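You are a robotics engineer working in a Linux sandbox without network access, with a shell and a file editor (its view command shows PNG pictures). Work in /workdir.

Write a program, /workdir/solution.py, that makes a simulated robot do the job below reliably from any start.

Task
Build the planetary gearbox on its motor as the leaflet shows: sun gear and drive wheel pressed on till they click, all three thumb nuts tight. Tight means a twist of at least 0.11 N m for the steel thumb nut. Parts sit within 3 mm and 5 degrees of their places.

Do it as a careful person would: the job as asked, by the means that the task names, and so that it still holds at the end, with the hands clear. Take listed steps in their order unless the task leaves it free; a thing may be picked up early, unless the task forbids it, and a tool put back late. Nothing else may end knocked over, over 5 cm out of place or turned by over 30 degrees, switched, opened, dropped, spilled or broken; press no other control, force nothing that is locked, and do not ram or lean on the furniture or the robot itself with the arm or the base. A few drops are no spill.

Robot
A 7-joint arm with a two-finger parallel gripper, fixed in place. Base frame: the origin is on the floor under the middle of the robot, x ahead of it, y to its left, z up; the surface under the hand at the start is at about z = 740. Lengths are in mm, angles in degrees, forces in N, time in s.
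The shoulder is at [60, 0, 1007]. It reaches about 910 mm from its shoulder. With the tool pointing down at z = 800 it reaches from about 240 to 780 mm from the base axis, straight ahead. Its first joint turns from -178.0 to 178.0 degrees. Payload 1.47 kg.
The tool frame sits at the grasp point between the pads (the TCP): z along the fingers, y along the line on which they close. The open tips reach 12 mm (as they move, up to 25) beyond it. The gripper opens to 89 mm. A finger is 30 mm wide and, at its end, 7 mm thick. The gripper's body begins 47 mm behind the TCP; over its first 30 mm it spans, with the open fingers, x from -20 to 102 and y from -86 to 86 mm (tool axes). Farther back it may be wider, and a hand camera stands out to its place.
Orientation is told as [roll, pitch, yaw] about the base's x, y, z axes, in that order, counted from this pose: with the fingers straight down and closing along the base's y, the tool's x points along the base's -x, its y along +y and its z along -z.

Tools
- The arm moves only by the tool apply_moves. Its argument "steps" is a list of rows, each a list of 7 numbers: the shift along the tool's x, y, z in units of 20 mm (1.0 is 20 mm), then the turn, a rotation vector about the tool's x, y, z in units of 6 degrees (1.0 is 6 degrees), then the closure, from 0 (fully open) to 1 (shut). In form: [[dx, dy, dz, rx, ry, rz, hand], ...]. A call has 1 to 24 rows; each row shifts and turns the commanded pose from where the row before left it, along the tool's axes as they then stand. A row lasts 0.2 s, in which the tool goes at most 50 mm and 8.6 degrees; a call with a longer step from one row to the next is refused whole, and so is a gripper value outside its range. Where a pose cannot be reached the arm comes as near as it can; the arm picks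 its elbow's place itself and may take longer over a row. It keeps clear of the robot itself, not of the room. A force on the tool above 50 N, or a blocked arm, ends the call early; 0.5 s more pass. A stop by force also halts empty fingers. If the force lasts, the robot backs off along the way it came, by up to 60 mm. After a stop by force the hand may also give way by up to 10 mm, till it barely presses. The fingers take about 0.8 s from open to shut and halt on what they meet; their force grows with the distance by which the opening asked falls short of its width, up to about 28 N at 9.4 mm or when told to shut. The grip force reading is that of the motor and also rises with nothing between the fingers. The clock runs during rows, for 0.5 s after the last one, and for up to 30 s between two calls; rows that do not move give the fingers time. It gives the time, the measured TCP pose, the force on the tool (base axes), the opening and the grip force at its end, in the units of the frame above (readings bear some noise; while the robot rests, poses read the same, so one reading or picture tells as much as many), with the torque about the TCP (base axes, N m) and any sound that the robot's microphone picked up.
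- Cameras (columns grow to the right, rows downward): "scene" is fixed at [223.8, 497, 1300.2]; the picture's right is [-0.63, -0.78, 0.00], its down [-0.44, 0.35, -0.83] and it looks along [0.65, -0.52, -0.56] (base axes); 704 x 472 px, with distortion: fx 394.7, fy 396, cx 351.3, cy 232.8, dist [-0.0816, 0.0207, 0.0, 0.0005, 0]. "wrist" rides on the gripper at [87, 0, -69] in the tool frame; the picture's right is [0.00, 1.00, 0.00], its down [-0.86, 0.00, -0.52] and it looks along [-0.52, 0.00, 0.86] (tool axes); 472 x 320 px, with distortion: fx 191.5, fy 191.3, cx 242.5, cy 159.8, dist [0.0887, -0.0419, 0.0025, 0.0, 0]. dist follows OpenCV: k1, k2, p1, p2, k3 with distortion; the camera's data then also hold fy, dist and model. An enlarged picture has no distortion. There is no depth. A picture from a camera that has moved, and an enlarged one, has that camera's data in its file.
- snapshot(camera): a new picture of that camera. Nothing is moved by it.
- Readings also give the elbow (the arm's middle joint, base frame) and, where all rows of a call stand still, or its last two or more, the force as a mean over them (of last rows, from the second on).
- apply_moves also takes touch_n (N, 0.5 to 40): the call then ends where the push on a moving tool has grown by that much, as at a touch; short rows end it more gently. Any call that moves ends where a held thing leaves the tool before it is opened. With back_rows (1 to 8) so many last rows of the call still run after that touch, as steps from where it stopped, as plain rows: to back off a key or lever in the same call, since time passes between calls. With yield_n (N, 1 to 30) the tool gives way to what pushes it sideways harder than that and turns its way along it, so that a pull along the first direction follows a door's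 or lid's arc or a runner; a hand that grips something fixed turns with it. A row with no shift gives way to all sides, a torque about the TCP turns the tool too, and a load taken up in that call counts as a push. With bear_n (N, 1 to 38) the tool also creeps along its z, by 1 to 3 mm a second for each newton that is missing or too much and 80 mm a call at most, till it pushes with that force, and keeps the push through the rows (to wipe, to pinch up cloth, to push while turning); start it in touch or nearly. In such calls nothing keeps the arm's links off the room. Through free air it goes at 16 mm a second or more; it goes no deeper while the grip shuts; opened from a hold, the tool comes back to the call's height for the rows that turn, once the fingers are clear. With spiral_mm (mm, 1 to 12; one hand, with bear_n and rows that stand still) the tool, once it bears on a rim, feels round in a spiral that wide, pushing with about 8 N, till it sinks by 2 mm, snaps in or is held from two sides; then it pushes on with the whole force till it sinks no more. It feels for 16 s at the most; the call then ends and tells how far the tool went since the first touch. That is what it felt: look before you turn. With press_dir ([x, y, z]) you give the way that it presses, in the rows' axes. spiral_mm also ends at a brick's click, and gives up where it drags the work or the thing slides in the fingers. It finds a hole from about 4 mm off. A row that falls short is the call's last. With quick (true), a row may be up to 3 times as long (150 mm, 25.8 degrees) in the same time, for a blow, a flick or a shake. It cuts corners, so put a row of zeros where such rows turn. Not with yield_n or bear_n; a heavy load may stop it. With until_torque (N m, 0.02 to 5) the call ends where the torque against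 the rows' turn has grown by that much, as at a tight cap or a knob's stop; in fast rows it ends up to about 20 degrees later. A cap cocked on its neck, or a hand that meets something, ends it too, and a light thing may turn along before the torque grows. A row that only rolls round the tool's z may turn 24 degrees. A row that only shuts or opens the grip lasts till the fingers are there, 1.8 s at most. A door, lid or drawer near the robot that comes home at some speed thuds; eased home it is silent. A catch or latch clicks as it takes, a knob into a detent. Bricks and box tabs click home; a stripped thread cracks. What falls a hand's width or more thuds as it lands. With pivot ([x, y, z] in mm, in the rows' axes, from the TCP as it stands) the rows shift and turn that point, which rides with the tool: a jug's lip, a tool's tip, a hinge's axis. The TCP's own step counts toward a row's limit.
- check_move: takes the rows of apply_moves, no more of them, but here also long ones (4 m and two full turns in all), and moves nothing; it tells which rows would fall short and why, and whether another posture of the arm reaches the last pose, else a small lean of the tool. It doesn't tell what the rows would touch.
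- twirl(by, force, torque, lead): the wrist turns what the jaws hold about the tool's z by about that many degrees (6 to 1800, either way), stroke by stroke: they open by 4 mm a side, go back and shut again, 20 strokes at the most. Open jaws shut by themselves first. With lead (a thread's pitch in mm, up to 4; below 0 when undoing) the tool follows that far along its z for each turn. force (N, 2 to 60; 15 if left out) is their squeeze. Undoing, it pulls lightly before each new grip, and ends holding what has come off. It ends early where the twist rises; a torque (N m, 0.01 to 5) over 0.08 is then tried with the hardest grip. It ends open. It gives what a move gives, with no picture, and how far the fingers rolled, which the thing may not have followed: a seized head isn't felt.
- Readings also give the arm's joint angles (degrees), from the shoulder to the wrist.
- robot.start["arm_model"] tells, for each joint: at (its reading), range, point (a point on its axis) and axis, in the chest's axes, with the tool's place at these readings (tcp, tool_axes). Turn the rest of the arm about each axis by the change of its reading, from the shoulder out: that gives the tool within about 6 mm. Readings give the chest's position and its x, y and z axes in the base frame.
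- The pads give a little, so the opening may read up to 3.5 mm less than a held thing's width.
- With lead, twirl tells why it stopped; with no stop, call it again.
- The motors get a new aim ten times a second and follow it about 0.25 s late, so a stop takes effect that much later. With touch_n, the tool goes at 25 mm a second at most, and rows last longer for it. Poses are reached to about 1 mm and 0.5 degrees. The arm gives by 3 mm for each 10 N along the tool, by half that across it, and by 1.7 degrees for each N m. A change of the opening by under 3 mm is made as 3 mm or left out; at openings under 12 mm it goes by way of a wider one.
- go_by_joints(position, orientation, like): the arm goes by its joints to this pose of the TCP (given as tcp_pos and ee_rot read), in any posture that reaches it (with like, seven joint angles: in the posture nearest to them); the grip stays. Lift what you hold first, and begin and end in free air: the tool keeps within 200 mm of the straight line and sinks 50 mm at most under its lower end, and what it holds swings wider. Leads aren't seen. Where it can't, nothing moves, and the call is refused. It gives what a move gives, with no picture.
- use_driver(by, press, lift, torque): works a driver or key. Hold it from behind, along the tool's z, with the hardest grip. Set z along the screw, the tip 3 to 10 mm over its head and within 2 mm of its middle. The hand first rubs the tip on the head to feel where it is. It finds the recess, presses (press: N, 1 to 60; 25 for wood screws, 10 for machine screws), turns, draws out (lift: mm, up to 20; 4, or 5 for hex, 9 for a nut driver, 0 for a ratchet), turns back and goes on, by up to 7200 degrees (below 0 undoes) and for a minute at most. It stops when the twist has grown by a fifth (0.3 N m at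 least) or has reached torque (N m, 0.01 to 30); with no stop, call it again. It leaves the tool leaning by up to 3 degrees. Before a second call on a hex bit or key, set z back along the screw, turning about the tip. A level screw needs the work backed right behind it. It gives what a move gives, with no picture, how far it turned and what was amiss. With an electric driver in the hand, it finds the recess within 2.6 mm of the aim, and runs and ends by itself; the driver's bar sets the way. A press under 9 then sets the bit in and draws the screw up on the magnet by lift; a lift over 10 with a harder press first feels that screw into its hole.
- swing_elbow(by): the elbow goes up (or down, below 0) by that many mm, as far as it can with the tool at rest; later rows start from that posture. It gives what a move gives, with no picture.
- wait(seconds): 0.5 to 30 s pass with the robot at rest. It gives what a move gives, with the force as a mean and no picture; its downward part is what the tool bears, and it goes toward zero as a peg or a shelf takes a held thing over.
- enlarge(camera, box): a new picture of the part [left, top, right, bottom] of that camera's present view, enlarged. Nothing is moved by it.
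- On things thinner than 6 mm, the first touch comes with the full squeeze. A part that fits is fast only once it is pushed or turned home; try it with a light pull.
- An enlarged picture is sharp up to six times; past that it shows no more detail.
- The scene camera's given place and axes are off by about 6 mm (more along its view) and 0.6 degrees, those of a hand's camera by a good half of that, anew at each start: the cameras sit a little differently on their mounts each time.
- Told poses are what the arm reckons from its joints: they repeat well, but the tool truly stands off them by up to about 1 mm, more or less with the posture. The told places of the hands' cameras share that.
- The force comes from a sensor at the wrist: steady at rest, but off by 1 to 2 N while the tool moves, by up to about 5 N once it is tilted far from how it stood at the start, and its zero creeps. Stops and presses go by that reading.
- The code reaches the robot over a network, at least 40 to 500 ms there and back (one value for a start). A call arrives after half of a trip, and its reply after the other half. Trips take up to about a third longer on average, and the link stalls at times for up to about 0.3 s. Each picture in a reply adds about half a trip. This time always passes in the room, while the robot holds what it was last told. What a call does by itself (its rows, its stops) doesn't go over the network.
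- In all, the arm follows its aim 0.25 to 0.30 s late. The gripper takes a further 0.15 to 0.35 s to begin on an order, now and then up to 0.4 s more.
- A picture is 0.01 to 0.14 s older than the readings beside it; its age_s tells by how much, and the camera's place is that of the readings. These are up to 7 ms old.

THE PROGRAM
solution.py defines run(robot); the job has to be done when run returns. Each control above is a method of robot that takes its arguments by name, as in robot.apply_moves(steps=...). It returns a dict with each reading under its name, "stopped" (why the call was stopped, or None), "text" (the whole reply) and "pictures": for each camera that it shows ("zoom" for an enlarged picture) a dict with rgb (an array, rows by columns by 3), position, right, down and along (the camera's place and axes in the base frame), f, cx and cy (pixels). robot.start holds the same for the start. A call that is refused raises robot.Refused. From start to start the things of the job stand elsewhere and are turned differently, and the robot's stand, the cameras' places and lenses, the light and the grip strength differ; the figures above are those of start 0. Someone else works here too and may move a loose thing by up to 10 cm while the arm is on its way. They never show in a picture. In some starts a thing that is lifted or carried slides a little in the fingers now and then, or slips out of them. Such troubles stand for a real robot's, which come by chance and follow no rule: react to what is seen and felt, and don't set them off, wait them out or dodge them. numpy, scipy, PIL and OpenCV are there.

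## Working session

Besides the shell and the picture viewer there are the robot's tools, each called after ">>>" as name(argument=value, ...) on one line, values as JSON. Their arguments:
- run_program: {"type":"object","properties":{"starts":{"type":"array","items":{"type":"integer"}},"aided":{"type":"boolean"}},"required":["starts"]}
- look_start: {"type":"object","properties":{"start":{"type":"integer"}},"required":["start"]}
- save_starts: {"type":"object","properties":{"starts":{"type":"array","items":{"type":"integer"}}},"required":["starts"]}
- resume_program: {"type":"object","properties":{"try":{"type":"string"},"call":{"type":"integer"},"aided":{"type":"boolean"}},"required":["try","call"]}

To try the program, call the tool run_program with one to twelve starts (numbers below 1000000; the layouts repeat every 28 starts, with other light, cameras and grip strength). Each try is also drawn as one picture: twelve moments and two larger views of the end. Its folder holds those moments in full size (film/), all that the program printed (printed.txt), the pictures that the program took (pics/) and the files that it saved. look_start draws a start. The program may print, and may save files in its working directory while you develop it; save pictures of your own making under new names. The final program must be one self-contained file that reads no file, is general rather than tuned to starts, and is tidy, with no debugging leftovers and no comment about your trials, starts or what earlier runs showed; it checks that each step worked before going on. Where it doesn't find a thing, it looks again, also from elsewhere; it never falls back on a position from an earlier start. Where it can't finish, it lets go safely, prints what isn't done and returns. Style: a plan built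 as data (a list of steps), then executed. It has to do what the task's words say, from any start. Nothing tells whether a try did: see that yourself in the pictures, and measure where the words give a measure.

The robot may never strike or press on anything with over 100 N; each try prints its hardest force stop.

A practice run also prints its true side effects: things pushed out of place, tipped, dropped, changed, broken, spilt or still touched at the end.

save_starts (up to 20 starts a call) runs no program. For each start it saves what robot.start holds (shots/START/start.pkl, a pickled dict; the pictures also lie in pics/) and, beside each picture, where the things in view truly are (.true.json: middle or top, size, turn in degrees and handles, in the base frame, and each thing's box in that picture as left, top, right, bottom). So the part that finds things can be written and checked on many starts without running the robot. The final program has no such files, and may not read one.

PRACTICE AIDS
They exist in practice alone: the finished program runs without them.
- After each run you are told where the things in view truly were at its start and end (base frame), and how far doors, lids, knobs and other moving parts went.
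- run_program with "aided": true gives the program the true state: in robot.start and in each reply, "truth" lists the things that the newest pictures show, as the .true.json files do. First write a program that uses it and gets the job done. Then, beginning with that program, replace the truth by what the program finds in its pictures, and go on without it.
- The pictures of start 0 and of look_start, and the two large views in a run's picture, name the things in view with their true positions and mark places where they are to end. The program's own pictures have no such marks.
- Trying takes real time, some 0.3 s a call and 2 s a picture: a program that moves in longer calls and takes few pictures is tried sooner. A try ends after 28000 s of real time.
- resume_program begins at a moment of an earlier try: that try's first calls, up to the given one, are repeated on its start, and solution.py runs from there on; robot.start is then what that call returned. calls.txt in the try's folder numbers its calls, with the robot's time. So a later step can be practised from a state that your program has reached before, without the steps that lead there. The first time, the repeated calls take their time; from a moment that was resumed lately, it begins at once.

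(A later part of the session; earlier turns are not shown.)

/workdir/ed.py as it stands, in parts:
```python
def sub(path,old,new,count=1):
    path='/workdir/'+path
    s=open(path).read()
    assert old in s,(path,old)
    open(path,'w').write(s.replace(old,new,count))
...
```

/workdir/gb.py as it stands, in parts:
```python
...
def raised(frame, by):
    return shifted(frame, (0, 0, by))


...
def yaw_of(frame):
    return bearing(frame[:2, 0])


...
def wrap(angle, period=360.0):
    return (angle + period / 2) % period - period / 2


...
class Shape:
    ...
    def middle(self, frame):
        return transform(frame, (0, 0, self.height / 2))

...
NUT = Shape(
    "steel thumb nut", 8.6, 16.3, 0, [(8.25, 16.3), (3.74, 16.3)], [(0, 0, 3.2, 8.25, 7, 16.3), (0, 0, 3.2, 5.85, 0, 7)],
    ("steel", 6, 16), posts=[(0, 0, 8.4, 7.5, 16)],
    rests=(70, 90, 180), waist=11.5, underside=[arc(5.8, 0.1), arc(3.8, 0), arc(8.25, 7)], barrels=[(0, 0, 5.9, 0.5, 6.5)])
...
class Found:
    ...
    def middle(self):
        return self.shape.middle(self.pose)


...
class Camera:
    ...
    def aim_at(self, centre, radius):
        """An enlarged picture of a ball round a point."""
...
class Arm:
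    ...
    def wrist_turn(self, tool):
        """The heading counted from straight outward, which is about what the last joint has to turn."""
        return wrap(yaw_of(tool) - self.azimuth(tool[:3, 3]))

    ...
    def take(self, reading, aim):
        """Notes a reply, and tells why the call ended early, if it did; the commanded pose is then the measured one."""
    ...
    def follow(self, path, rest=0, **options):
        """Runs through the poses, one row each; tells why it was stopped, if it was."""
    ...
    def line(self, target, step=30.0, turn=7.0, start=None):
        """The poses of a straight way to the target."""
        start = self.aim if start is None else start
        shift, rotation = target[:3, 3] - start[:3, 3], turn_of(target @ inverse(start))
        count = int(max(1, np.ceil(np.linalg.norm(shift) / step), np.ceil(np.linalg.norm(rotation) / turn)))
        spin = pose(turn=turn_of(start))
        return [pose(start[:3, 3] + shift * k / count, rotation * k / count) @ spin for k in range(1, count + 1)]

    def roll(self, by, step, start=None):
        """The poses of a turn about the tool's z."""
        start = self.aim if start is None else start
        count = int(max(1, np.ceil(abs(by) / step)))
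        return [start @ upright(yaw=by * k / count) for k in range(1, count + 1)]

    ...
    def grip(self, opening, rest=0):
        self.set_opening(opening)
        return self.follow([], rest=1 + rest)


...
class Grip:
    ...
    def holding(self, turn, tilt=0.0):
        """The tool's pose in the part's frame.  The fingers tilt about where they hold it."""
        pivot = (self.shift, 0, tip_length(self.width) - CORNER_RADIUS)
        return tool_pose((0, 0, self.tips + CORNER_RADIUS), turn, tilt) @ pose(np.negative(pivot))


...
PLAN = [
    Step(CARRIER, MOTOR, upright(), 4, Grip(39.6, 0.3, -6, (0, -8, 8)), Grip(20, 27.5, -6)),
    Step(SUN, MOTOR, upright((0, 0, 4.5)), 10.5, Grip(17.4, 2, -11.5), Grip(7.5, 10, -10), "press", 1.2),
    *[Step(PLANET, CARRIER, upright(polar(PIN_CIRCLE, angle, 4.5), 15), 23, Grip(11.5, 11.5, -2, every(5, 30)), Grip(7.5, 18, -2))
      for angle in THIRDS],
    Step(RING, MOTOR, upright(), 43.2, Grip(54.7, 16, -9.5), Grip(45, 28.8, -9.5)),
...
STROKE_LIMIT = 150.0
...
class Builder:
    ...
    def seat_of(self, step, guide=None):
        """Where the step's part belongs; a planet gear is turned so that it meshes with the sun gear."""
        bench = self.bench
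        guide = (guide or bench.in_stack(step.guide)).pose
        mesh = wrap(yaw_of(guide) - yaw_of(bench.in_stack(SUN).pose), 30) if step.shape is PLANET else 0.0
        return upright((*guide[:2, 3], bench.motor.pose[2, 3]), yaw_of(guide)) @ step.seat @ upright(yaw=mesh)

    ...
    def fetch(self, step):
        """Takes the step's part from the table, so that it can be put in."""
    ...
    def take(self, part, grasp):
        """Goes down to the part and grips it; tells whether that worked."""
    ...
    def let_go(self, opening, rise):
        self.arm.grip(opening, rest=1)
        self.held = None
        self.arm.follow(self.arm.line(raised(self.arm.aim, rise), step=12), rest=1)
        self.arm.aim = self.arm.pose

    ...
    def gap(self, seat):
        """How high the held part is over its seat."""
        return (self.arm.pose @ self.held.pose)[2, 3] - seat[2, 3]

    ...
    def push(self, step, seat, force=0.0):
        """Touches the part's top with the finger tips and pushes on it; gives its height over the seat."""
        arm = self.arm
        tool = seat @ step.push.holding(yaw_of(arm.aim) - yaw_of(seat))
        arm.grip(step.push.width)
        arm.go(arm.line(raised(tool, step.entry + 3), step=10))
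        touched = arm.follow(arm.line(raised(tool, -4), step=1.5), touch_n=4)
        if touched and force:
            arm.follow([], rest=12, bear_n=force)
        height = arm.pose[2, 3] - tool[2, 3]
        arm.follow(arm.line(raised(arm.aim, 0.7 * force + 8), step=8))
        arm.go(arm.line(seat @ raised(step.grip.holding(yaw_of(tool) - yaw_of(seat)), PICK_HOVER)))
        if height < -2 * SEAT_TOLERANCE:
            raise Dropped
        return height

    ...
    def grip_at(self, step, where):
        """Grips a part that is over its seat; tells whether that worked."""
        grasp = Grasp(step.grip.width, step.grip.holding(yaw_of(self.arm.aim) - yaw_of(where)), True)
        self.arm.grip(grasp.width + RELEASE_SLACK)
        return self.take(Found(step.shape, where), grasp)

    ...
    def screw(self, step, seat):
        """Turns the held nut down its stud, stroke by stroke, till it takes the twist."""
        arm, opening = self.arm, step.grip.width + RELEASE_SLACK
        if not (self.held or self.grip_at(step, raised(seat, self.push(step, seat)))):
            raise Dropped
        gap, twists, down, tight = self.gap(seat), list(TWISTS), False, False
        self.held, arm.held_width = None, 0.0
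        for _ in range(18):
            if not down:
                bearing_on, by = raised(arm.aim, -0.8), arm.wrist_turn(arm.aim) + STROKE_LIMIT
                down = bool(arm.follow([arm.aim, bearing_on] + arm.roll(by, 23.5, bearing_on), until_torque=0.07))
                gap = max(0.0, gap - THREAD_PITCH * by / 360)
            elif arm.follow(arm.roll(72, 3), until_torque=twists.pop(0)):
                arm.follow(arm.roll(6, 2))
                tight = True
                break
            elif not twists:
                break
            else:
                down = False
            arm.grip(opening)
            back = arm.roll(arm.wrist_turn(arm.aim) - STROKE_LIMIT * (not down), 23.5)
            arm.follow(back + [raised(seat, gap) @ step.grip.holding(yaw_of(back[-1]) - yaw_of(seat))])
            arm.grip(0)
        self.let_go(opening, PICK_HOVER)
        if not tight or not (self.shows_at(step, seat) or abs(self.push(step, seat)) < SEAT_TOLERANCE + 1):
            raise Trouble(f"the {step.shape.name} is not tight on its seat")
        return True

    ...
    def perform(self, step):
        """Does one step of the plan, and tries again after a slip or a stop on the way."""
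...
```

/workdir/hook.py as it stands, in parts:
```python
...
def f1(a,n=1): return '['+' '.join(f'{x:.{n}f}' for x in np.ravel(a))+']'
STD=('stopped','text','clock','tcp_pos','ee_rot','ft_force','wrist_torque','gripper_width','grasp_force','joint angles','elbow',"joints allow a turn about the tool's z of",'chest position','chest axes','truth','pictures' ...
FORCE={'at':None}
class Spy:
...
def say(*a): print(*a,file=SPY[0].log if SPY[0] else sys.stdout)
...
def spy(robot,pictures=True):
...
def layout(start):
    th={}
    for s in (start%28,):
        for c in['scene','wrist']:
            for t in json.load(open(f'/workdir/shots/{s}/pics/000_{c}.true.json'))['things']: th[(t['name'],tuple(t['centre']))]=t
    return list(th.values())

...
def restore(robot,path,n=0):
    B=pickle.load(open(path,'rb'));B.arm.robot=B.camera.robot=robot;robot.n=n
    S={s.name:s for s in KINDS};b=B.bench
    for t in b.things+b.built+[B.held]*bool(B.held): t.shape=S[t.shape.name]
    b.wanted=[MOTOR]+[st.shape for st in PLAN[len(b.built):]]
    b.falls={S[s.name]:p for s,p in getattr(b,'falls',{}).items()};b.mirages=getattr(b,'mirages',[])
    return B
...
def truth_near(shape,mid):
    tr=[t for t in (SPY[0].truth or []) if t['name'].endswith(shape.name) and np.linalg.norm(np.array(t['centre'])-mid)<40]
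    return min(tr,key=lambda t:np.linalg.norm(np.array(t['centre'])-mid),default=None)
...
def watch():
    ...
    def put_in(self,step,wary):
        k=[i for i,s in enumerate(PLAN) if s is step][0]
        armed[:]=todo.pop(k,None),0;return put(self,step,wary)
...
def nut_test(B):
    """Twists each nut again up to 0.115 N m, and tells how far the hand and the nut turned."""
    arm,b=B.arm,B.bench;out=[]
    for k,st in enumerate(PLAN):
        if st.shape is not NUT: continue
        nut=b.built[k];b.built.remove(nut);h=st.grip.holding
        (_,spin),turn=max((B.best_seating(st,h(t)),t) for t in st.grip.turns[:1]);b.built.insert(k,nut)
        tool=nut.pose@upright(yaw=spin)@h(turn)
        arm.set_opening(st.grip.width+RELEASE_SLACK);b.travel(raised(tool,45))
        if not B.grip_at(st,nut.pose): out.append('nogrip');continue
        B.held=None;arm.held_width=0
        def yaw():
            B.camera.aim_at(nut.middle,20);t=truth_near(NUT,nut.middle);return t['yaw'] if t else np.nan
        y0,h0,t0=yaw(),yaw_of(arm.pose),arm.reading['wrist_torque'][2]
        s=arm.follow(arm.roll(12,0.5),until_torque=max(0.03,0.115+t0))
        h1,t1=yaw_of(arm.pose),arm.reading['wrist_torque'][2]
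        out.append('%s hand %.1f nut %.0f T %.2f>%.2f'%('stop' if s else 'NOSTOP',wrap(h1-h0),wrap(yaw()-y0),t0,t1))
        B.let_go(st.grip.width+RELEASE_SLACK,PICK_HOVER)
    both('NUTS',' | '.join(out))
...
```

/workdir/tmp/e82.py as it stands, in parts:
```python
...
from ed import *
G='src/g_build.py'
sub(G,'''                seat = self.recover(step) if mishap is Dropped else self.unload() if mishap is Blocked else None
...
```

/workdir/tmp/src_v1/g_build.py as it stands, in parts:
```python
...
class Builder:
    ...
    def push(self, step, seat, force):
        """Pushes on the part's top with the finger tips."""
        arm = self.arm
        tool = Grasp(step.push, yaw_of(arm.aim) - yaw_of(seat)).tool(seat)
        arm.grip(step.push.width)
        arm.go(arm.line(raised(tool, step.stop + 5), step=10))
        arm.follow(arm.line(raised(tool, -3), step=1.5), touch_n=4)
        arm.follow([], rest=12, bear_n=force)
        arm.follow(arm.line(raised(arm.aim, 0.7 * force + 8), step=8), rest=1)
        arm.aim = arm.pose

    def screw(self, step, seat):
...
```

```bash
cd /workdir && cat > tmp/e83.py <<'E'
import sys; sys.path.insert(0,'/workdir')
from ed import *
sub('src/g_build.py','''        arm.follow(arm.line(raised(arm.aim, 0.7 * force + 8), step=8))
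''','''        arm.follow(arm.line(raised(arm.aim, 0.7 * force + 8), step=8), rest=1)
        arm.aim = arm.pose
''')
E
python3 tmp/e83.py && ./build.sh && cat > solution.py <<'E'
import sys; sys.path.insert(0,'/workdir')
import gb,hook,traceback
from gb import *
from hook import say,f1,truth_near
def run(robot):
    robot=hook.spy(robot,False);hook.watch()
    B=hook.restore(robot,'/workdir/runs/029_start257/ck_9.pkl',339);arm=B.arm;b=B.bench
    def yaw(seat):
        mid=NUT.middle(seat);B.camera.aim_at(mid,20);t=truth_near(NUT,mid);return t['yaw'] if t else np.nan
    def stairs(tag,seat,n,by):
        y0,h0=yaw(seat),yaw_of(arm.pose);out=['T0 %.2f'%arm.reading['wrist_torque'][2]]
        for k in range(n):
            arm.follow(arm.roll(by,3),rest=1)
            out.append('%.0f:%.0f:%.0f'%(-wrap(yaw_of(arm.pose)-h0),-wrap(yaw(seat)-y0),100*arm.reading['wrist_torque'][2]))
        print(tag,'yaw0',y0,' '.join(out))
    def regrip(st,seat):
        arm.grip(st.grip.width+5);back=arm.roll(arm.wrist_turn(arm.aim)-30,23.5)
        arm.follow(back+[seat@st.grip.holding(yaw_of(back[-1])-yaw_of(seat))],rest=1);arm.grip(0,rest=1)
    st=PLAN[9];B.fetch(st);seat=B.put_in(st,False);gap=B.gap(seat);B.held=None;arm.held_width=0
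    for _ in range(18):
        on,by=raised(arm.aim,-0.8),arm.wrist_turn(arm.aim)+STROKE_LIMIT
        down=arm.follow([arm.aim,on]+arm.roll(by,23.5,on),until_torque=0.07);gap=max(0,gap-by/360)
        if down: break
        arm.grip(21.7);back=arm.roll(arm.wrist_turn(arm.aim)-STROKE_LIMIT,23.5)
        arm.follow(back+[raised(seat,gap)@st.grip.holding(yaw_of(back[-1])-yaw_of(seat))]);arm.grip(0)
    regrip(st,seat);stairs('loosen',seat,14,-4)
    regrip(st,seat);stairs('tighten',seat,36,3)
    regrip(st,seat);stairs('again',seat,12,1.5)
    regrip(st,seat);stairs('loosen',seat,20,-2)
    B.let_go(21.7,45);b.built.append(Found(NUT,B.seat_of(st)));b.wanted.remove(NUT)
    for k in (10,11):
        st=PLAN[k];B.perform(st);seat=B.seat_of(st)
        B.grip_at(st,seat);B.held=None;arm.held_width=0
        stairs('after screw',seat,14,1.5 if k==10 else -1.5);B.let_go(21.7,45)
E
```

```text
(no output)
```

>>> resume_program(try="029_start257", call=339, aided=true)

```text
start 257: the program ran to its end; ended at 994 s after 389 calls; force stops 0; side effects: none; picture: runs/030_start257/film.png
truly, at the start (base frame, mm): planet carrier middle [670.0, 291.0, 754.0], turned 72.0 degrees; planet gear middle [578.0, 227.0, 749.0], turned -42.0 degrees; planet gear middle [631.0, 201.0, 749.0], turned 129.0 degrees; planet gear middle [661.0, 149.0, 749.0], turned 108.0 degrees; ring gear middle [426.0, 65.0, 754.0], turned 104.0 degrees; output carrier middle [731.0, -50.0, 758.0], turned -113.0 degrees; gearbox cover middle [532.0, -250.0, 747.0], turned 24.0 degrees; output bearing middle [517.0, -11.0, 743.0], turned -120.0 degrees; sun gear middle [507.0, 141.0, 745.0], turned -112.0 degrees; steel thumb nut middle [686.0, -139.0, 748.0], turned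 -146.0 degrees; steel thumb nut middle [454.0, 346.0, 748.0], turned -95.0 degrees; steel thumb nut middle [681.0, 59.0, 748.0], turned 125.0 degrees; filament drive wheel middle [639.0, -70.0, 749.0], turned -128.0 degrees
truly, at the end (base frame, mm): ring gear middle [594.0, 44.0, 802.0], turned 150.0 degrees; output carrier middle [597.0, 50.0, 828.0], turned -87.0 degrees; gearbox cover middle [593.0, 56.0, 824.0], turned 30.0 degrees; output bearing middle [597.0, 50.0, 829.0], turned -103.0 degrees; steel thumb nut middle [633.0, 50.0, 830.0], turned -95.0 degrees; steel thumb nut middle [579.0, 81.0, 830.0], turned -150.0 degrees; steel thumb nut middle [579.0, 19.0, 830.0], turned 97.0 degrees; filament drive wheel middle [639.0, -70.0, 749.0], turned -128.0 degrees; leaflet middle [886.0, 65.0, 873.0], turned -87.0 degrees; shaft coupler middle [642.0, -385.0, 752.0], turned 90.0 degrees
```

```bash
cd /workdir && grep "^loosen\|^tighten\|^again\|^after screw" runs/030_start257/log.txt; grep -A1 "until_torque': 0.1[3-6]" runs/030_start257/log.txt | cut -c1-190
```

```text
loosen yaw0 -99.0 T0 -0.01 -4:-5:-5 -8:-8:-4 -12:-12:-3 -16:-16:-2 -20:-20:-3 -24:-25:-3 -28:-28:-3 -32:-33:-2 -36:-36:-3 -40:-40:-3 -44:-44:-4 -48:-48:-2 -52:-52:-3 -56:-56:-2
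tighten yaw0 -43.0 T0 -0.02 3:2:0 6:5:-1 8:8:0 12:11:-1 15:14:0 18:17:-2 21:20:1 24:23:0 26:26:-2 30:29:-2 33:32:1 36:35:-3 39:38:0 42:41:1 45:44:2 48:47:2 51:50:2 54:53:3 57:56:5 60:59:4 63:62:4 66:65:4 69:68:6 72:70:7 75:72:11 78:73:7 80:73:9 83:73:7 86:74:9 90:74:10 93:74:11 96:75:8 98:75:8 101:76:12 105:77:10 107:78:11
again yaw0 -121.0 T0 -0.03 1:-0:8 3:-0:8 4:-0:7 6:-0:7 7:1:8 9:1:10 10:1:10 12:1:12 13:2:9 14:2:12 16:2:10 18:3:13
loosen yaw0 -124.0 T0 -0.01 -2:-1:-7 -4:-1:-10 -6:-1:-6 -8:-2:-6 -10:-2:-7 -12:-2:-12 -14:-4:-7 -16:-6:-7 -18:-7:-9 -20:-9:-7 -22:-11:-7 -24:-13:-6 -26:-15:-3 -28:-17:-5 -30:-19:-5 -32:-21:-3 -34:-23:-4 -36:-25:-4 -38:-27:-4 -40:-29:-3
after screw yaw0 -146.0 T0 0.01 1:1:9 3:1:8 4:2:13 6:2:14 7:2:12 9:3:11 10:3:10 12:3:10 13:3:11 15:3:9 16:4:8 18:4:7 19:4:6 21:4:9
after screw yaw0 76.0 T0 0.02 -1:-1:-5 -3:-3:-4 -4:-4:-2 -6:-6:-3 -8:-7:-1 -9:-9:-2 -10:-10:-3 -12:-12:-3 -13:-13:-2 -15:-15:-2 -16:-16:-2 -18:-18:-1 -20:-19:-2 -21:-21:-1
#604 t829 mv24 {'until_torque': 0.16} P[578.7 80.4 857.5] R[0.1 0.0 138.0] F[0.9 1.0 1.0] T[-0.09 0.10 -0.10] w16.7 g27.7 J3 -4 STOP row 19: the torque grew by the amount asked 
#605 t830 mv3  P[578.7 80.6 857.5] R[0.1 0.0 132.4] F[1.7 1.2 0.4] T[-0.12 0.13 0.15] w16.7 g27.1 J3 -5  
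--
#688 t961 mv24 {'until_torque': 0.16} P[578.7 18.1 857.0] R[-0.1 0.1 169.8] F[0.5 1.4 0.7] T[-0.27 0.08 -0.03] w16.7 g28.6 J3 -1 STOP row 5: the torque grew by the amount asked 
#689 t962 mv3  P[578.7 18.2 857.0] R[-0.1 0.1 164.5] F[0.5 0.6 0.4] T[-0.15 0.09 0.11] w16.7 g28.4 J3 -2  
```

```bash
cd /workdir && for d in runs/029*; do echo -n "${d: -3}:$(grep -m1 "until_torque': 0.16" $d/log.txt | grep -o ' g[0-9.]*' | head -1) "; done; echo; cat > nutlab.py <<'E'
import sys; sys.path.insert(0,'/workdir')
import gb,hook
from gb import *
from hook import say,f1,truth_near
class Lab:
    def __init__(s,robot,run,n):
        s.robot=hook.spy(robot,False);hook.watch()
        s.B=hook.restore(s.robot,f'/workdir/runs/{run}/ck_9.pkl',n);s.arm=s.B.arm
    def yaw(s):
        mid=NUT.middle(s.seat);s.B.camera.aim_at(mid,20);t=truth_near(NUT,mid);return t['yaw'] if t else np.nan
    def angle(s):
        y=s.yaw();s.total-=wrap(y-s.last);s.last=y;return s.total
    @property
    def T(s): return s.arm.reading['wrist_torque'][2]
    def regrip(s,wrist=60):
        arm,st=s.arm,s.st
        arm.grip(st.grip.width+5);back=arm.roll(arm.wrist_turn(arm.aim)-wrist,23.5)
        arm.follow(back+[s.seat@st.grip.holding(yaw_of(back[-1])-yaw_of(s.seat))],rest=1);s.zero=s.T;arm.grip(0)
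    def run_down(s,k):
        B,arm=s.B,s.arm;st=s.st=PLAN[k];B.fetch(st);seat=s.seat=B.put_in(st,False);gap=B.gap(seat);B.held=None;arm.held_width=0
        for _ in range(18):
            on,by=raised(arm.aim,-0.8),arm.wrist_turn(arm.aim)+STROKE_LIMIT
            down=arm.follow([arm.aim,on]+arm.roll(by,23.5,on),until_torque=0.07);gap=max(0,gap-by/360)
            if down: break
            arm.grip(21.7);back=arm.roll(arm.wrist_turn(arm.aim)-STROKE_LIMIT,23.5)
            arm.follow(back+[raised(seat,gap)@st.grip.holding(yaw_of(back[-1])-yaw_of(seat))]);arm.grip(0)
        s.total=0;s.last=s.yaw()
    def loosen(s,to=-35):
        for _ in range(4):
            a=s.angle()
            if a<to+6: break
            s.regrip(-40);s.arm.follow(s.arm.roll(to-a-5,10))
    def finish(s):
        b=s.B.bench;s.B.let_go(21.7,45);b.built.append(Found(NUT,s.B.seat_of(s.st)));b.wanted.remove(NUT)
E
cat > solution.py <<'E'
import sys; sys.path.insert(0,'/workdir')
from nutlab import *
def run(robot):
    L=Lab(robot,'029_start257',339);arm=L.arm;L.run_down(9)
    for thr in (0.03,0.05,0.07,0.09,0.11,0.13,0.15)*2:
        L.loosen();L.regrip(80);t0=L.T;h=yaw_of(arm.pose);a0=L.angle()
        s=arm.follow(arm.roll(72,3),until_torque=thr) or arm.follow(arm.roll(48,3),until_torque=max(0.02,thr-(L.T-t0)))
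        say('LAB until',thr,'zero %.2f t0 %.2f'%(L.zero,t0),bool(s),'hand %.0f nut %.0f T %.2f'%(a0-wrap(yaw_of(arm.pose)-h),L.angle(),L.T))
    for step in (1.5,3,8,23.5):
        L.loosen();out=[]
        for k in range(3):
            L.regrip(100);arm.follow(arm.roll(108 if step<8 else 200,step));t=L.T-L.zero;arm.grip(21.7);out.append('%.0f (T %.2f)'%(L.angle(),t))
        say('LAB slip',step,*out)
    for tq in (0.12,0.15,0.25):
        L.loosen();L.regrip(60)
        r=L.robot.twirl(by=200,torque=tq,lead=1.0,force=28);arm.take(r,None);arm.aim=arm.pose
        say('LAB twirl',tq,'nut %.0f'%L.angle(),r['text'][:60].replace('\n',' '),{k:v for k,v in r.items() if k not in hook.STD})
    L.finish()
E
```

```text
253: g25.7 254: g28.0 255: 256: g27.8 257: g27.9 258: g27.8 259: 260: g27.8 261: g28.3 262: 263: g27.4 264: g27.8 
```

>>> resume_program(try="029_start257", call=339, aided=true)

```text
start 257: the program ran to its end; ended at 1186 s after 409 calls; force stops 0; side effects: none; picture: runs/031_start257/film.png
truly, at the start (base frame, mm): planet carrier middle [670.0, 291.0, 754.0], turned 72.0 degrees; planet gear middle [578.0, 227.0, 749.0], turned -42.0 degrees; planet gear middle [631.0, 201.0, 749.0], turned 129.0 degrees; planet gear middle [661.0, 149.0, 749.0], turned 108.0 degrees; ring gear middle [426.0, 65.0, 754.0], turned 104.0 degrees; output carrier middle [731.0, -50.0, 758.0], turned -113.0 degrees; gearbox cover middle [532.0, -250.0, 747.0], turned 24.0 degrees; output bearing middle [517.0, -11.0, 743.0], turned -120.0 degrees; sun gear middle [507.0, 141.0, 745.0], turned -112.0 degrees; steel thumb nut middle [686.0, -139.0, 748.0], turned -146.0 degrees; steel thumb nut middle [454.0, 346.0, 748.0], turned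 -95.0 degrees; steel thumb nut middle [681.0, 59.0, 748.0], turned 125.0 degrees; filament drive wheel middle [639.0, -70.0, 749.0], turned -128.0 degrees
truly, at the end (base frame, mm): ring gear middle [594.0, 44.0, 802.0], turned 150.0 degrees; output carrier middle [597.0, 50.0, 828.0], turned -87.0 degrees; gearbox cover middle [593.0, 56.0, 824.0], turned 30.0 degrees; output bearing middle [597.0, 50.0, 829.0], turned -103.0 degrees; steel thumb nut middle [633.0, 50.0, 830.0], turned -124.0 degrees; steel thumb nut middle [454.0, 346.0, 748.0], turned -95.0 degrees; steel thumb nut middle [681.0, 59.0, 748.0], turned 125.0 degrees; filament drive wheel middle [639.0, -70.0, 749.0], turned -128.0 degrees; leaflet middle [886.0, 65.0, 873.0], turned -87.0 degrees
```

```bash
cd /workdir && grep "^LAB" runs/031_start257/log.txt | cut -c1-420; grep twirl runs/031_start257/log.txt | grep "^#" | cut -c1-400
```

```text
LAB until 0.03 zero -0.01 t0 -0.01 True hand -9 nut -8 T -0.03
LAB until 0.05 zero -0.01 t0 -0.02 True hand -2 nut -2 T -0.04
LAB until 0.07 zero -0.01 t0 0.01 True hand 4 nut 4 T -0.03
LAB until 0.09 zero 0.00 t0 -0.01 True hand 11 nut 11 T -0.02
LAB until 0.11 zero -0.01 t0 -0.01 True hand 10 nut 10 T -0.07
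LAB until 0.13 zero 0.00 t0 0.01 True hand 17 nut 17 T -0.07
LAB until 0.15 zero 0.00 t0 0.01 True hand 19 nut 20 T -0.01
LAB until 0.03 zero 0.00 t0 0.02 True hand -9 nut -9 T -0.03
LAB until 0.05 zero 0.00 t0 0.01 True hand -6 nut -6 T -0.02
LAB until 0.07 zero -0.01 t0 -0.02 True hand 2 nut 2 T -0.04
LAB until 0.09 zero -0.01 t0 -0.03 True hand 8 nut 8 T -0.06
LAB until 0.11 zero -0.01 t0 0.00 True hand 11 nut 11 T -0.03
LAB until 0.13 zero 0.00 t0 0.02 True hand 16 nut 17 T -0.05
LAB until 0.15 zero 0.00 t0 -0.01 True hand 19 nut 20 T -0.06
LAB slip 1.5 25 (T 0.16) 29 (T 0.11) 33 (T 0.09)
LAB slip 3 26 (T 0.09) 28 (T 0.12) 30 (T 0.08)
LAB slip 8 26 (T 0.11) 28 (T 0.12) 30 (T 0.09)
LAB slip 23.5 28 (T 0.09) 36 (T 0.03) 37 (T 0.08)
LAB twirl 0.12 nut 33 clock: 1113.8 tcp_pos: [632.0, 48.0, 856.8] ee_rot: [0.2, -0 {'fingers rolled': 1.0, 'strokes': 2}
LAB twirl 0.15 nut 22 clock: 1162.5 tcp_pos: [632.7, 48.6, 856.7] ee_rot: [-0.1, - {'fingers rolled': 52.0, 'strokes': 2}
LAB twirl 0.25 nut 27 clock: 1183.0 tcp_pos: [632.3, 48.4, 856.9] ee_rot: [-0.2, - {'fingers rolled': 200.0, 'strokes': 2}
#709 t1114 twirl {'by': 200, 'torque': 0.12, 'lead': 1.0, 'force': 28} P[632.0 48.0 856.8] R[0.2 -0.1 -117.6] F[0.3 0.7 0.4] T[-0.12 0.09 0.01] w25.8 g0.1 J3 11 STOP the twist at the wrist rose to the torque asked for {'fingers rolled': 1.0, 'strokes': 2}
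#734 t1162 twirl {'by': 200, 'torque': 0.15, 'lead': 1.0, 'force': 28} P[632.7 48.6 856.7] R[-0.1 -0.2 -153.1] F[0.3 1.0 0.4] T[-0.18 0.07 0.00] w25.8 g0.0 J3 5 STOP the twist at the wrist rose to the torque asked for {'fingers rolled': 52.0, 'strokes': 2}
#745 t1183 twirl {'by': 200, 'torque': 0.25, 'lead': 1.0, 'force': 28} P[632.3 48.4 856.9] R[-0.2 -0.2 45.2] F[0.5 0.8 0.4] T[-0.15 0.08 0.01] w25.8 g0.1 J3 -22  {'fingers rolled': 200.0, 'strokes': 2}
```

```bash
cd /workdir && cat > tmp/e84.py <<'E'
import sys; sys.path.insert(0,'/workdir')
from ed import *
G='src/g_build.py'
sub(G,'''                arm.follow(arm.roll(6, 2))
''','''                arm.follow(arm.roll(75, 3))
''')
sub(G,'''        """Turns the held nut down its stud, stroke by stroke, till it takes the twist."""
''','''        """Turns the held nut down its stud, stroke by stroke, till it takes the twist.

        The hand springs back after a stop, which undoes the nut a little, so it then turns on till the pads slip.
        """
''')
E
python3 tmp/e84.py; ./build.sh; grep -c "roll(75, 3)" gb.py; for s in 255 259 262; do echo == $s; sed -n '/^FORCE/,$p' runs/029_start$s/log.txt | grep -v "^#\|none$\|^  File\|^    " | cut -c1-170 | awk '!/search/ || $(NF-2)>0.5' | head -34 | tail -28; grep "^TRUTH" runs/029_start$s/log.txt | tail -2 | grep -o "('\(planet carrier\|gearbox cover\)'[^)]*)" | sort -u; done
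```

```text
1
== 255
FORCE low planet carrier r 113
The planet carrier fell, and is looked for.
DROP planet carrier from motor 97 z 68
TRUTH scene [('planet carrier', [663.0, 64.0, 760.0], 179.0, 24)]
DROP planet carrier [('[-34 114 20]', 24)]
ATSEAT planet carrier None
   search planet carrier v[95] [667.31 63.47 745.33] yaw 38.4 lean 3 q 0.62 n 126
NOTE planet carrier False [666.5 63.5 759.1] lean 3 q 0.62
NOTE planet carrier False [666.5 63.5 759.1] lean 3 q 0.62
NOTE planet carrier False [663.8 59.2 754.6] lean 114 q 0.45
TROUBLE Trouble('no planet carrier was found')
Traceback (most recent call last):
gb.Trouble: no planet carrier was found

TRUTH scene [('planet carrier', [663.0, 64.0, 760.0], 179.0, 24), ('planet gear', [626.0, 5.0, 749.0], -73.0, 0), ('planet gear', [874.0, 186.0, 749.0], -57.0, 0), ('plan
TRUTH wrist [('planet carrier', [663.0, 64.0, 760.0], 179.0, 24), ('planet gear', [626.0, 5.0, 749.0], -73.0, 0), ('planet gear', [874.0, 186.0, 749.0], -57.0, 0), ('plan
('gearbox cover', [834.0, -92.0, 747.0], 2.0, 0)
('planet carrier', [663.0, 64.0, 760.0], 179.0, 24)
== 259
NOTE output carrier True [726.3 126.3 758.5] lean 0 q 0.88
GRASP output carrier True tilt -0 swing 0 wrist 1
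   search output carrier v[340] [727.25 126.75 740.42] yaw 101.3 lean 0 q 0.93 n 185
CONFIRM output carrier True True [727.3 126.8 758.3] lean 0 to 137 true [728.0, 127.0, 758.0] 0 -108.0
   fit output carrier v[343] [727.86 126.68 740.43] yaw 101.4 lean 0 q 0.91 n 115 d[0.63 -0.14 0.00] 0.0
GRIP output carrier [0.36 0.27 47.95] q 0.91 true [-0.3 0.3 -0.3] tilt 0
   fit output carrier v[345] [647.03 49.30 841.64] yaw 118.9 lean 0 q 0.76 n 114 d[-0.06 -0.01 0.00] -0.2
HELD output carrier [0.30 0.25 47.95] q 0.76 true [-0.1 -0.3 -0.2] tilt 0
   fit planet carrier v[346] [646.35 49.71 788.22] yaw -0.9 lean 0 q 0.89 n 83 d[-0.26 -0.20 0.00] 0.1
GAP output carrier -0.07
   fit output carrier v[352] [646.20 49.41 809.98] yaw 119.5 lean 0 q 0.90 n 185 d[-0.15 -0.30 -0.74] 0.4
SHOWS output carrier True
=== CHECKPOINT 7 after call 352
STEP 7 gearbox cover
GRASP gearbox cover False tilt 12 swing 0 wrist -0
   search gearbox cover v[355] [776.80 -88.99 740.42] yaw 22.8 lean 0 q 0.73 n 408
CONFIRM gearbox cover True True [776.8 -89.0 747.3] lean 0 to -175 true [784.0, -86.0, 747.0] 0 -67.0
GRASP gearbox cover True tilt 0 swing 0 wrist -0
   search gearbox cover v[363] [624.73 -169.80 740.42] yaw 13.0 lean 0 q 0.69 n 427
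CONFIRM gearbox cover True True [624.7 -169.8 747.3] lean 0 to 164 true [632.0, -168.0, 747.0] 0 -77.0
   fit gearbox cover v[366] [625.09 -170.15 740.42] yaw 12.9 lean 0 q 0.63 n 335 d[0.38 -0.27 -0.00] -0.1
GRIP gearbox cover [0.02 0.15 31.27] q 0.63 true [6.9 2.1 -0.3] tilt 0
FORCE high gearbox cover r 24
The gearbox cover fell, and is looked for.
DROP gearbox cover from motor 2 z 156
TRUTH scene [('gearbox cover', [771.0, -109.0, 762.0], -176.0, 101)]
DROP gearbox cover [('[124 -159 22]', 101)]
ATSEAT gearbox cover None
('gearbox cover', [782.0, -142.0, 747.0], 145.0, 180)
('planet carrier', [647.0, 50.0, 802.0], 29.0, 0)
== 262
FORCE high planet carrier r 41
The planet carrier fell, and is looked for.
DROP planet carrier from motor 19 z 127
TRUTH scene [('planet carrier', [792.0, 83.0, 757.0], 169.0, 105)]
DROP planet carrier [('[196 32 17]', 105)]
ATSEAT planet carrier None
TROUBLE Trouble('no planet carrier was found')
Traceback (most recent call last):
gb.Trouble: no planet carrier was found

TRUTH scene [('planet carrier', [792.0, 77.0, 754.0], -175.0, 114), ('planet gear', [577.0, -70.0, 749.0], 34.0, 0), ('planet gear', [716.0, 21.0, 749.0], 39.0, 0), ('pla
TRUTH wrist [('planet carrier', [792.0, 77.0, 754.0], -175.0, 114), ('planet gear', [577.0, -70.0, 749.0], 34.0, 0), ('planet gear', [716.0, 21.0, 749.0], 39.0, 0), ('pla
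('gearbox cover', [404.0, -136.0, 747.0], -119.0, 0)
('planet carrier', [792.0, 77.0, 754.0], -175.0, 114)
```

```bash
cd /workdir && ls && wc -l src/*.py gb.py solution.py && cat dev_run.py && cat build.sh
```

```text
__pycache__
build.sh
crop.py
dev.py
dev_force.py
dev_run.py
dev_topple.py
ed.py
gb.py
hook.py
m1.py
m2.py
m3.py
meas.py
mont.py
nutlab.py
pics
resume.py
runs
shots
solution.py
src
start0
summ.py
t1.py
t10.py
t11.py
t12.py
t13.py
t14.py
t15.py
t16.py
t17.py
t18.py
t19.py
t2.py
t20.py
t3.py
t4.py
t5.py
t6.py
t7.py
t8.py
t9.py
tmp
topple.py
   106 src/a_head.py
   241 src/b_shapes.py
   407 src/c_vision.py
   148 src/d_arm.py
   289 src/e_bench.py
    47 src/f_plan.py
   599 src/g_build.py
  1837 gb.py
    18 solution.py
  3692 total
import sys; sys.path.insert(0,'/workdir')
import gb,hook,traceback
from gb import *
from hook import say,f1
def run(robot):
    robot=hook.spy(robot);hook.watch()
    B=Builder(robot,PLAN);arm=B.arm;b=B.bench;cam=B.camera
    try:
        B.prepare()
        for t in b.things: say('THING',t.shape.name,f1(t.pose[:3,3]),'%.2f'%t.quality)
        for k,st in enumerate(PLAN):
            hook.checkpoint(B,k);say('STEP',k,st.shape.name)
            B.perform(st)
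        hook.checkpoint(B,13);B.retire()
        print('done')
    except Exception as e:
        print('TROUBLE',repr(e)[:100]);say(traceback.format_exc());hook.evidence(robot)
#!/bin/bash
cd /workdir; cat src/[a-z]_*.py > gb.py
```

```bash
cd /workdir && cat src/a_head.py src/d_arm.py
```

```text
"""Builds the planetary gearbox on its motor, in the order of the leaflet.

Lengths are in mm, angles in degrees, forces in N.  A pose is a 4 x 4 matrix.  Parts are found by fitting
their outlines to enlarged pictures of the wrist camera.
"""
from contextlib import suppress
from dataclasses import dataclass, field, replace
from functools import cache, cached_property
from itertools import chain, product, takewhile
from typing import NamedTuple

import cv2
import numpy as np
from scipy.optimize import least_squares
from scipy.spatial.transform import Rotation


class Trouble(Exception):
    """A step did not work."""


class Blocked(Trouble):
    """The arm did not get to the end of its way."""


class Dropped(Exception):
    """The held part has left the fingers."""


# ---------------------------------------------------------------------------------------------- geometry

def pose(position=(0, 0, 0), turn=(0, 0, 0)):
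    """The pose at a position, turned by a rotation vector."""
    matrix = np.eye(4)
    matrix[:3, :3] = Rotation.from_rotvec(turn, degrees=True).as_matrix()
    matrix[:3, 3] = position
    return matrix


def upright(position=(0, 0, 0), yaw=0.0):
    return pose(position, (0, 0, yaw))


def shifted(frame, shift):
    """The pose moved along the base's axes."""
    return pose(shift) @ frame


def raised(frame, by):
    return shifted(frame, (0, 0, by))


def inverse(frame):
    return np.linalg.inv(frame)


def transform(frame, points):
    return np.asarray(points, float) @ frame[:3, :3].T + frame[:3, 3]


def unit(vectors):
    return vectors / (np.linalg.norm(vectors, axis=-1, keepdims=True) + 1e-12)


def turn_of(frame):
    return Rotation.from_matrix(frame[:3, :3]).as_rotvec(degrees=True)


def yaw_of(frame):
    return bearing(frame[:2, 0])


def lean_of(frame):
    """The angle between a pose's z and the vertical."""
    return np.degrees(np.arccos(np.clip(frame[2, 2], -1, 1)))


def bearing(vector):
    return np.degrees(np.arctan2(vector[1], vector[0]))


def polar(radius, angle, z=0.0):
    return np.array([radius * np.cos(np.radians(angle)), radius * np.sin(np.radians(angle)), z])


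def wrap(angle, period=360.0):
    return (angle + period / 2) % period - period / 2


def turned_near(frame, yaw, period):
    """Of the poses that look the same, the one whose yaw is nearest to `yaw`."""
    return frame @ upright(yaw=period * round(wrap(yaw - yaw_of(frame)) / period)) if period else frame


def apart(a, b):
    """The level distance between two poses."""
    return np.linalg.norm(a[:2, 3] - b[:2, 3])


def tool_pose(position, heading, tilt=0.0):
    """Fingers down, the camera's side toward `heading`, the finger tips swung that way by `tilt`."""
    return upright(position, heading) @ pose(turn=(0, -tilt, 0)) @ pose(turn=(180, 0, 0))


def tilt_of(tool):
    return np.degrees(np.arcsin(np.clip(tool[2, 0], -1, 1)))


# --------------------------------------------------------------------------------------------------- arm

WRIST_LIMIT = 158.0
ZERO_TURN = pose(turn=(0, 180, 0))
FELL_SHORT = "out of reach, approached as far as the arm can"


class Arm:
    """Moves the tool and keeps the latest readings."""

    def __init__(self, robot):
        self.robot = robot
        self.reading = robot.start
        self.aim = self.pose
        self.closure = 0.0
        self.held_width = 0.0       # of the part in the fingers
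        self.clicked = False
        self.shoulder = np.array([60.0, 0.0, 1007.0])

    @property
    def pose(self):
        turn = Rotation.from_euler("xyz", self.reading["ee_rot"], degrees=True).as_rotvec(degrees=True)
        return pose(self.reading["tcp_pos"], turn) @ ZERO_TURN

    @property
    def force(self):
        return np.array(self.reading.get("mean force", self.reading["ft_force"]))

    @property
    def opening(self):
        return self.reading["gripper_width"]

    def azimuth(self, position):
        return bearing(position[:2] - self.shoulder[:2])

    def wrist_turn(self, tool):
        """The heading counted from straight outward, which is about what the last joint has to turn."""
        return wrap(yaw_of(tool) - self.azimuth(tool[:3, 3]))

    def spare_reach(self, tool):
        """How far the arm is from being stretched out or folded up at this pose."""
        x, y, z = transform(inverse(tool), self.shoulder)
        span = np.hypot(np.hypot(x, y) - 76.0, z + 247.0)
        return min(648.8 - span, span - 170.0)

    def take(self, reading, aim):
        """Notes a reply, and tells why the call ended early, if it did; the commanded pose is then the measured one."""
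        stopped = reading["stopped"] or reading.get(FELL_SHORT)
        self.reading = reading
        self.aim = self.pose if stopped else aim
        heard = str(reading.get("heard"))
        self.clicked |= "snap" in heard or "click" in heard
        if self.opening < 0.6 * self.held_width or self.held_width and "left the tool" in str(stopped):
            self.held_width = 0.0
            raise Dropped
        return stopped

    def follow(self, path, rest=0, **options):
        """Runs through the poses, one row each; tells why it was stopped, if it was."""
        path = list(path) + [path[-1] if path else self.aim] * rest
        path = [part for start, end in zip([self.aim] + path, path) for part in self.in_rows(start, end)]
        for first in range(0, len(path), 24):
            rows, last = [], self.aim
            for target in path[first:first + 24]:
                step = inverse(last) @ target
                rows.append([*map(float, step[:3, 3] / 20), *map(float, turn_of(step) / 6), self.closure])
                last = target
            stopped = self.take(self.robot.apply_moves(steps=rows, **options), last)
            if stopped:
                return stopped
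        return None

    def in_rows(self, start, end):
        """The poses of a step, split up if it is too long for one row."""
        step = inverse(start) @ end
        only_rolls = np.allclose(step[:3, 2:], np.eye(4)[:3, 2:])
        return self.line(end, 49.0, 23.9 if only_rolls else 8.5, start)

    def line(self, target, step=30.0, turn=7.0, start=None):
        """The poses of a straight way to the target."""
        start = self.aim if start is None else start
        shift, rotation = target[:3, 3] - start[:3, 3], turn_of(target @ inverse(start))
        count = int(max(1, np.ceil(np.linalg.norm(shift) / step), np.ceil(np.linalg.norm(rotation) / turn)))
        spin = pose(turn=turn_of(start))
        return [pose(start[:3, 3] + shift * k / count, rotation * k / count) @ spin for k in range(1, count + 1)]

    def roll(self, by, step, start=None):
        """The poses of a turn about the tool's z."""
        start = self.aim if start is None else start
        count = int(max(1, np.ceil(abs(by) / step)))
        return [start @ upright(yaw=by * k / count) for k in range(1, count + 1)]

    def placed(self, position, like):
        """The pose at a position that has the wrist turn and the tilt of another."""
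        return tool_pose(position, self.azimuth(position) + self.wrist_turn(like), tilt_of(like))

    def swing(self, target, start=None, step=42.0):
        """The poses of a way round the shoulder on which the wrist stays within its range."""
        def coordinates(tool):
            position = tool[:3, 3]
            return np.array([np.linalg.norm(position[:2] - self.shoulder[:2]), self.azimuth(position), position[2],
                             self.wrist_turn(tool), tilt_of(tool)])

        first, last = coordinates(self.aim if start is None else start), coordinates(target)
        radius, azimuth, height, wrist, tilt = change = last - first
        length = np.linalg.norm([radius, np.radians(azimuth) * max(first[0], last[0]), height])
        count = int(max(1, np.ceil(length / step), np.ceil(np.hypot(azimuth + wrist, tilt) / 8)))
        path = []
        for k in range(1, count):
            radius, azimuth, height, wrist, tilt = first + change * k / count
            path.append(tool_pose(polar(radius, azimuth, height) + self.shoulder * (1, 1, 0), azimuth + wrist, tilt))
        return path + [target]

    def way(self, target, height):
        """The poses of a way up to a height, across and down to the target."""
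        start, end = (raised(tool, max(0.0, height - tool[2, 3])) for tool in (self.aim, target))
        if apart(start, end) < 3 and np.linalg.norm(turn_of(inverse(start) @ end)) < 6:
            return self.line(target)
        return self.line(start) + [start] + self.swing(end, start) + [end] + self.line(target, start=end)

    def go(self, path):
        """Runs through poses in free air and comes to rest."""
        stopped = self.follow(path, rest=1)
        if stopped:
            raise Blocked(f"the arm was stopped on its way ({stopped})")

    @property
    def wound_up(self):
        """Whether the elbow has drifted far to one side."""
        return abs(self.reading["joint angles"][2]) > 25

    def unwind(self, target):
        """Goes by the joints to the target, with the elbow upright."""
        like = [self.azimuth(target[:3, 3]), 10, 0, 100, 0, 70, -self.wrist_turn(target)]
        angles = Rotation.from_matrix((target @ ZERO_TURN)[:3, :3]).as_euler("xyz", degrees=True)
        self.take(self.robot.go_by_joints(position=target[:3, 3].tolist(), orientation=angles.tolist(),
                                          like=[float(angle) for angle in like]), target)

    def set_opening(self, opening):
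        """Sets the opening that the next rows ask for."""
        self.closure = float(np.clip(1 - opening / FULL_OPENING, 0, 1))
        self.held_width *= opening == 0

    def grip(self, opening, rest=0):
        self.set_opening(opening)
        return self.follow([], rest=1 + rest)
```

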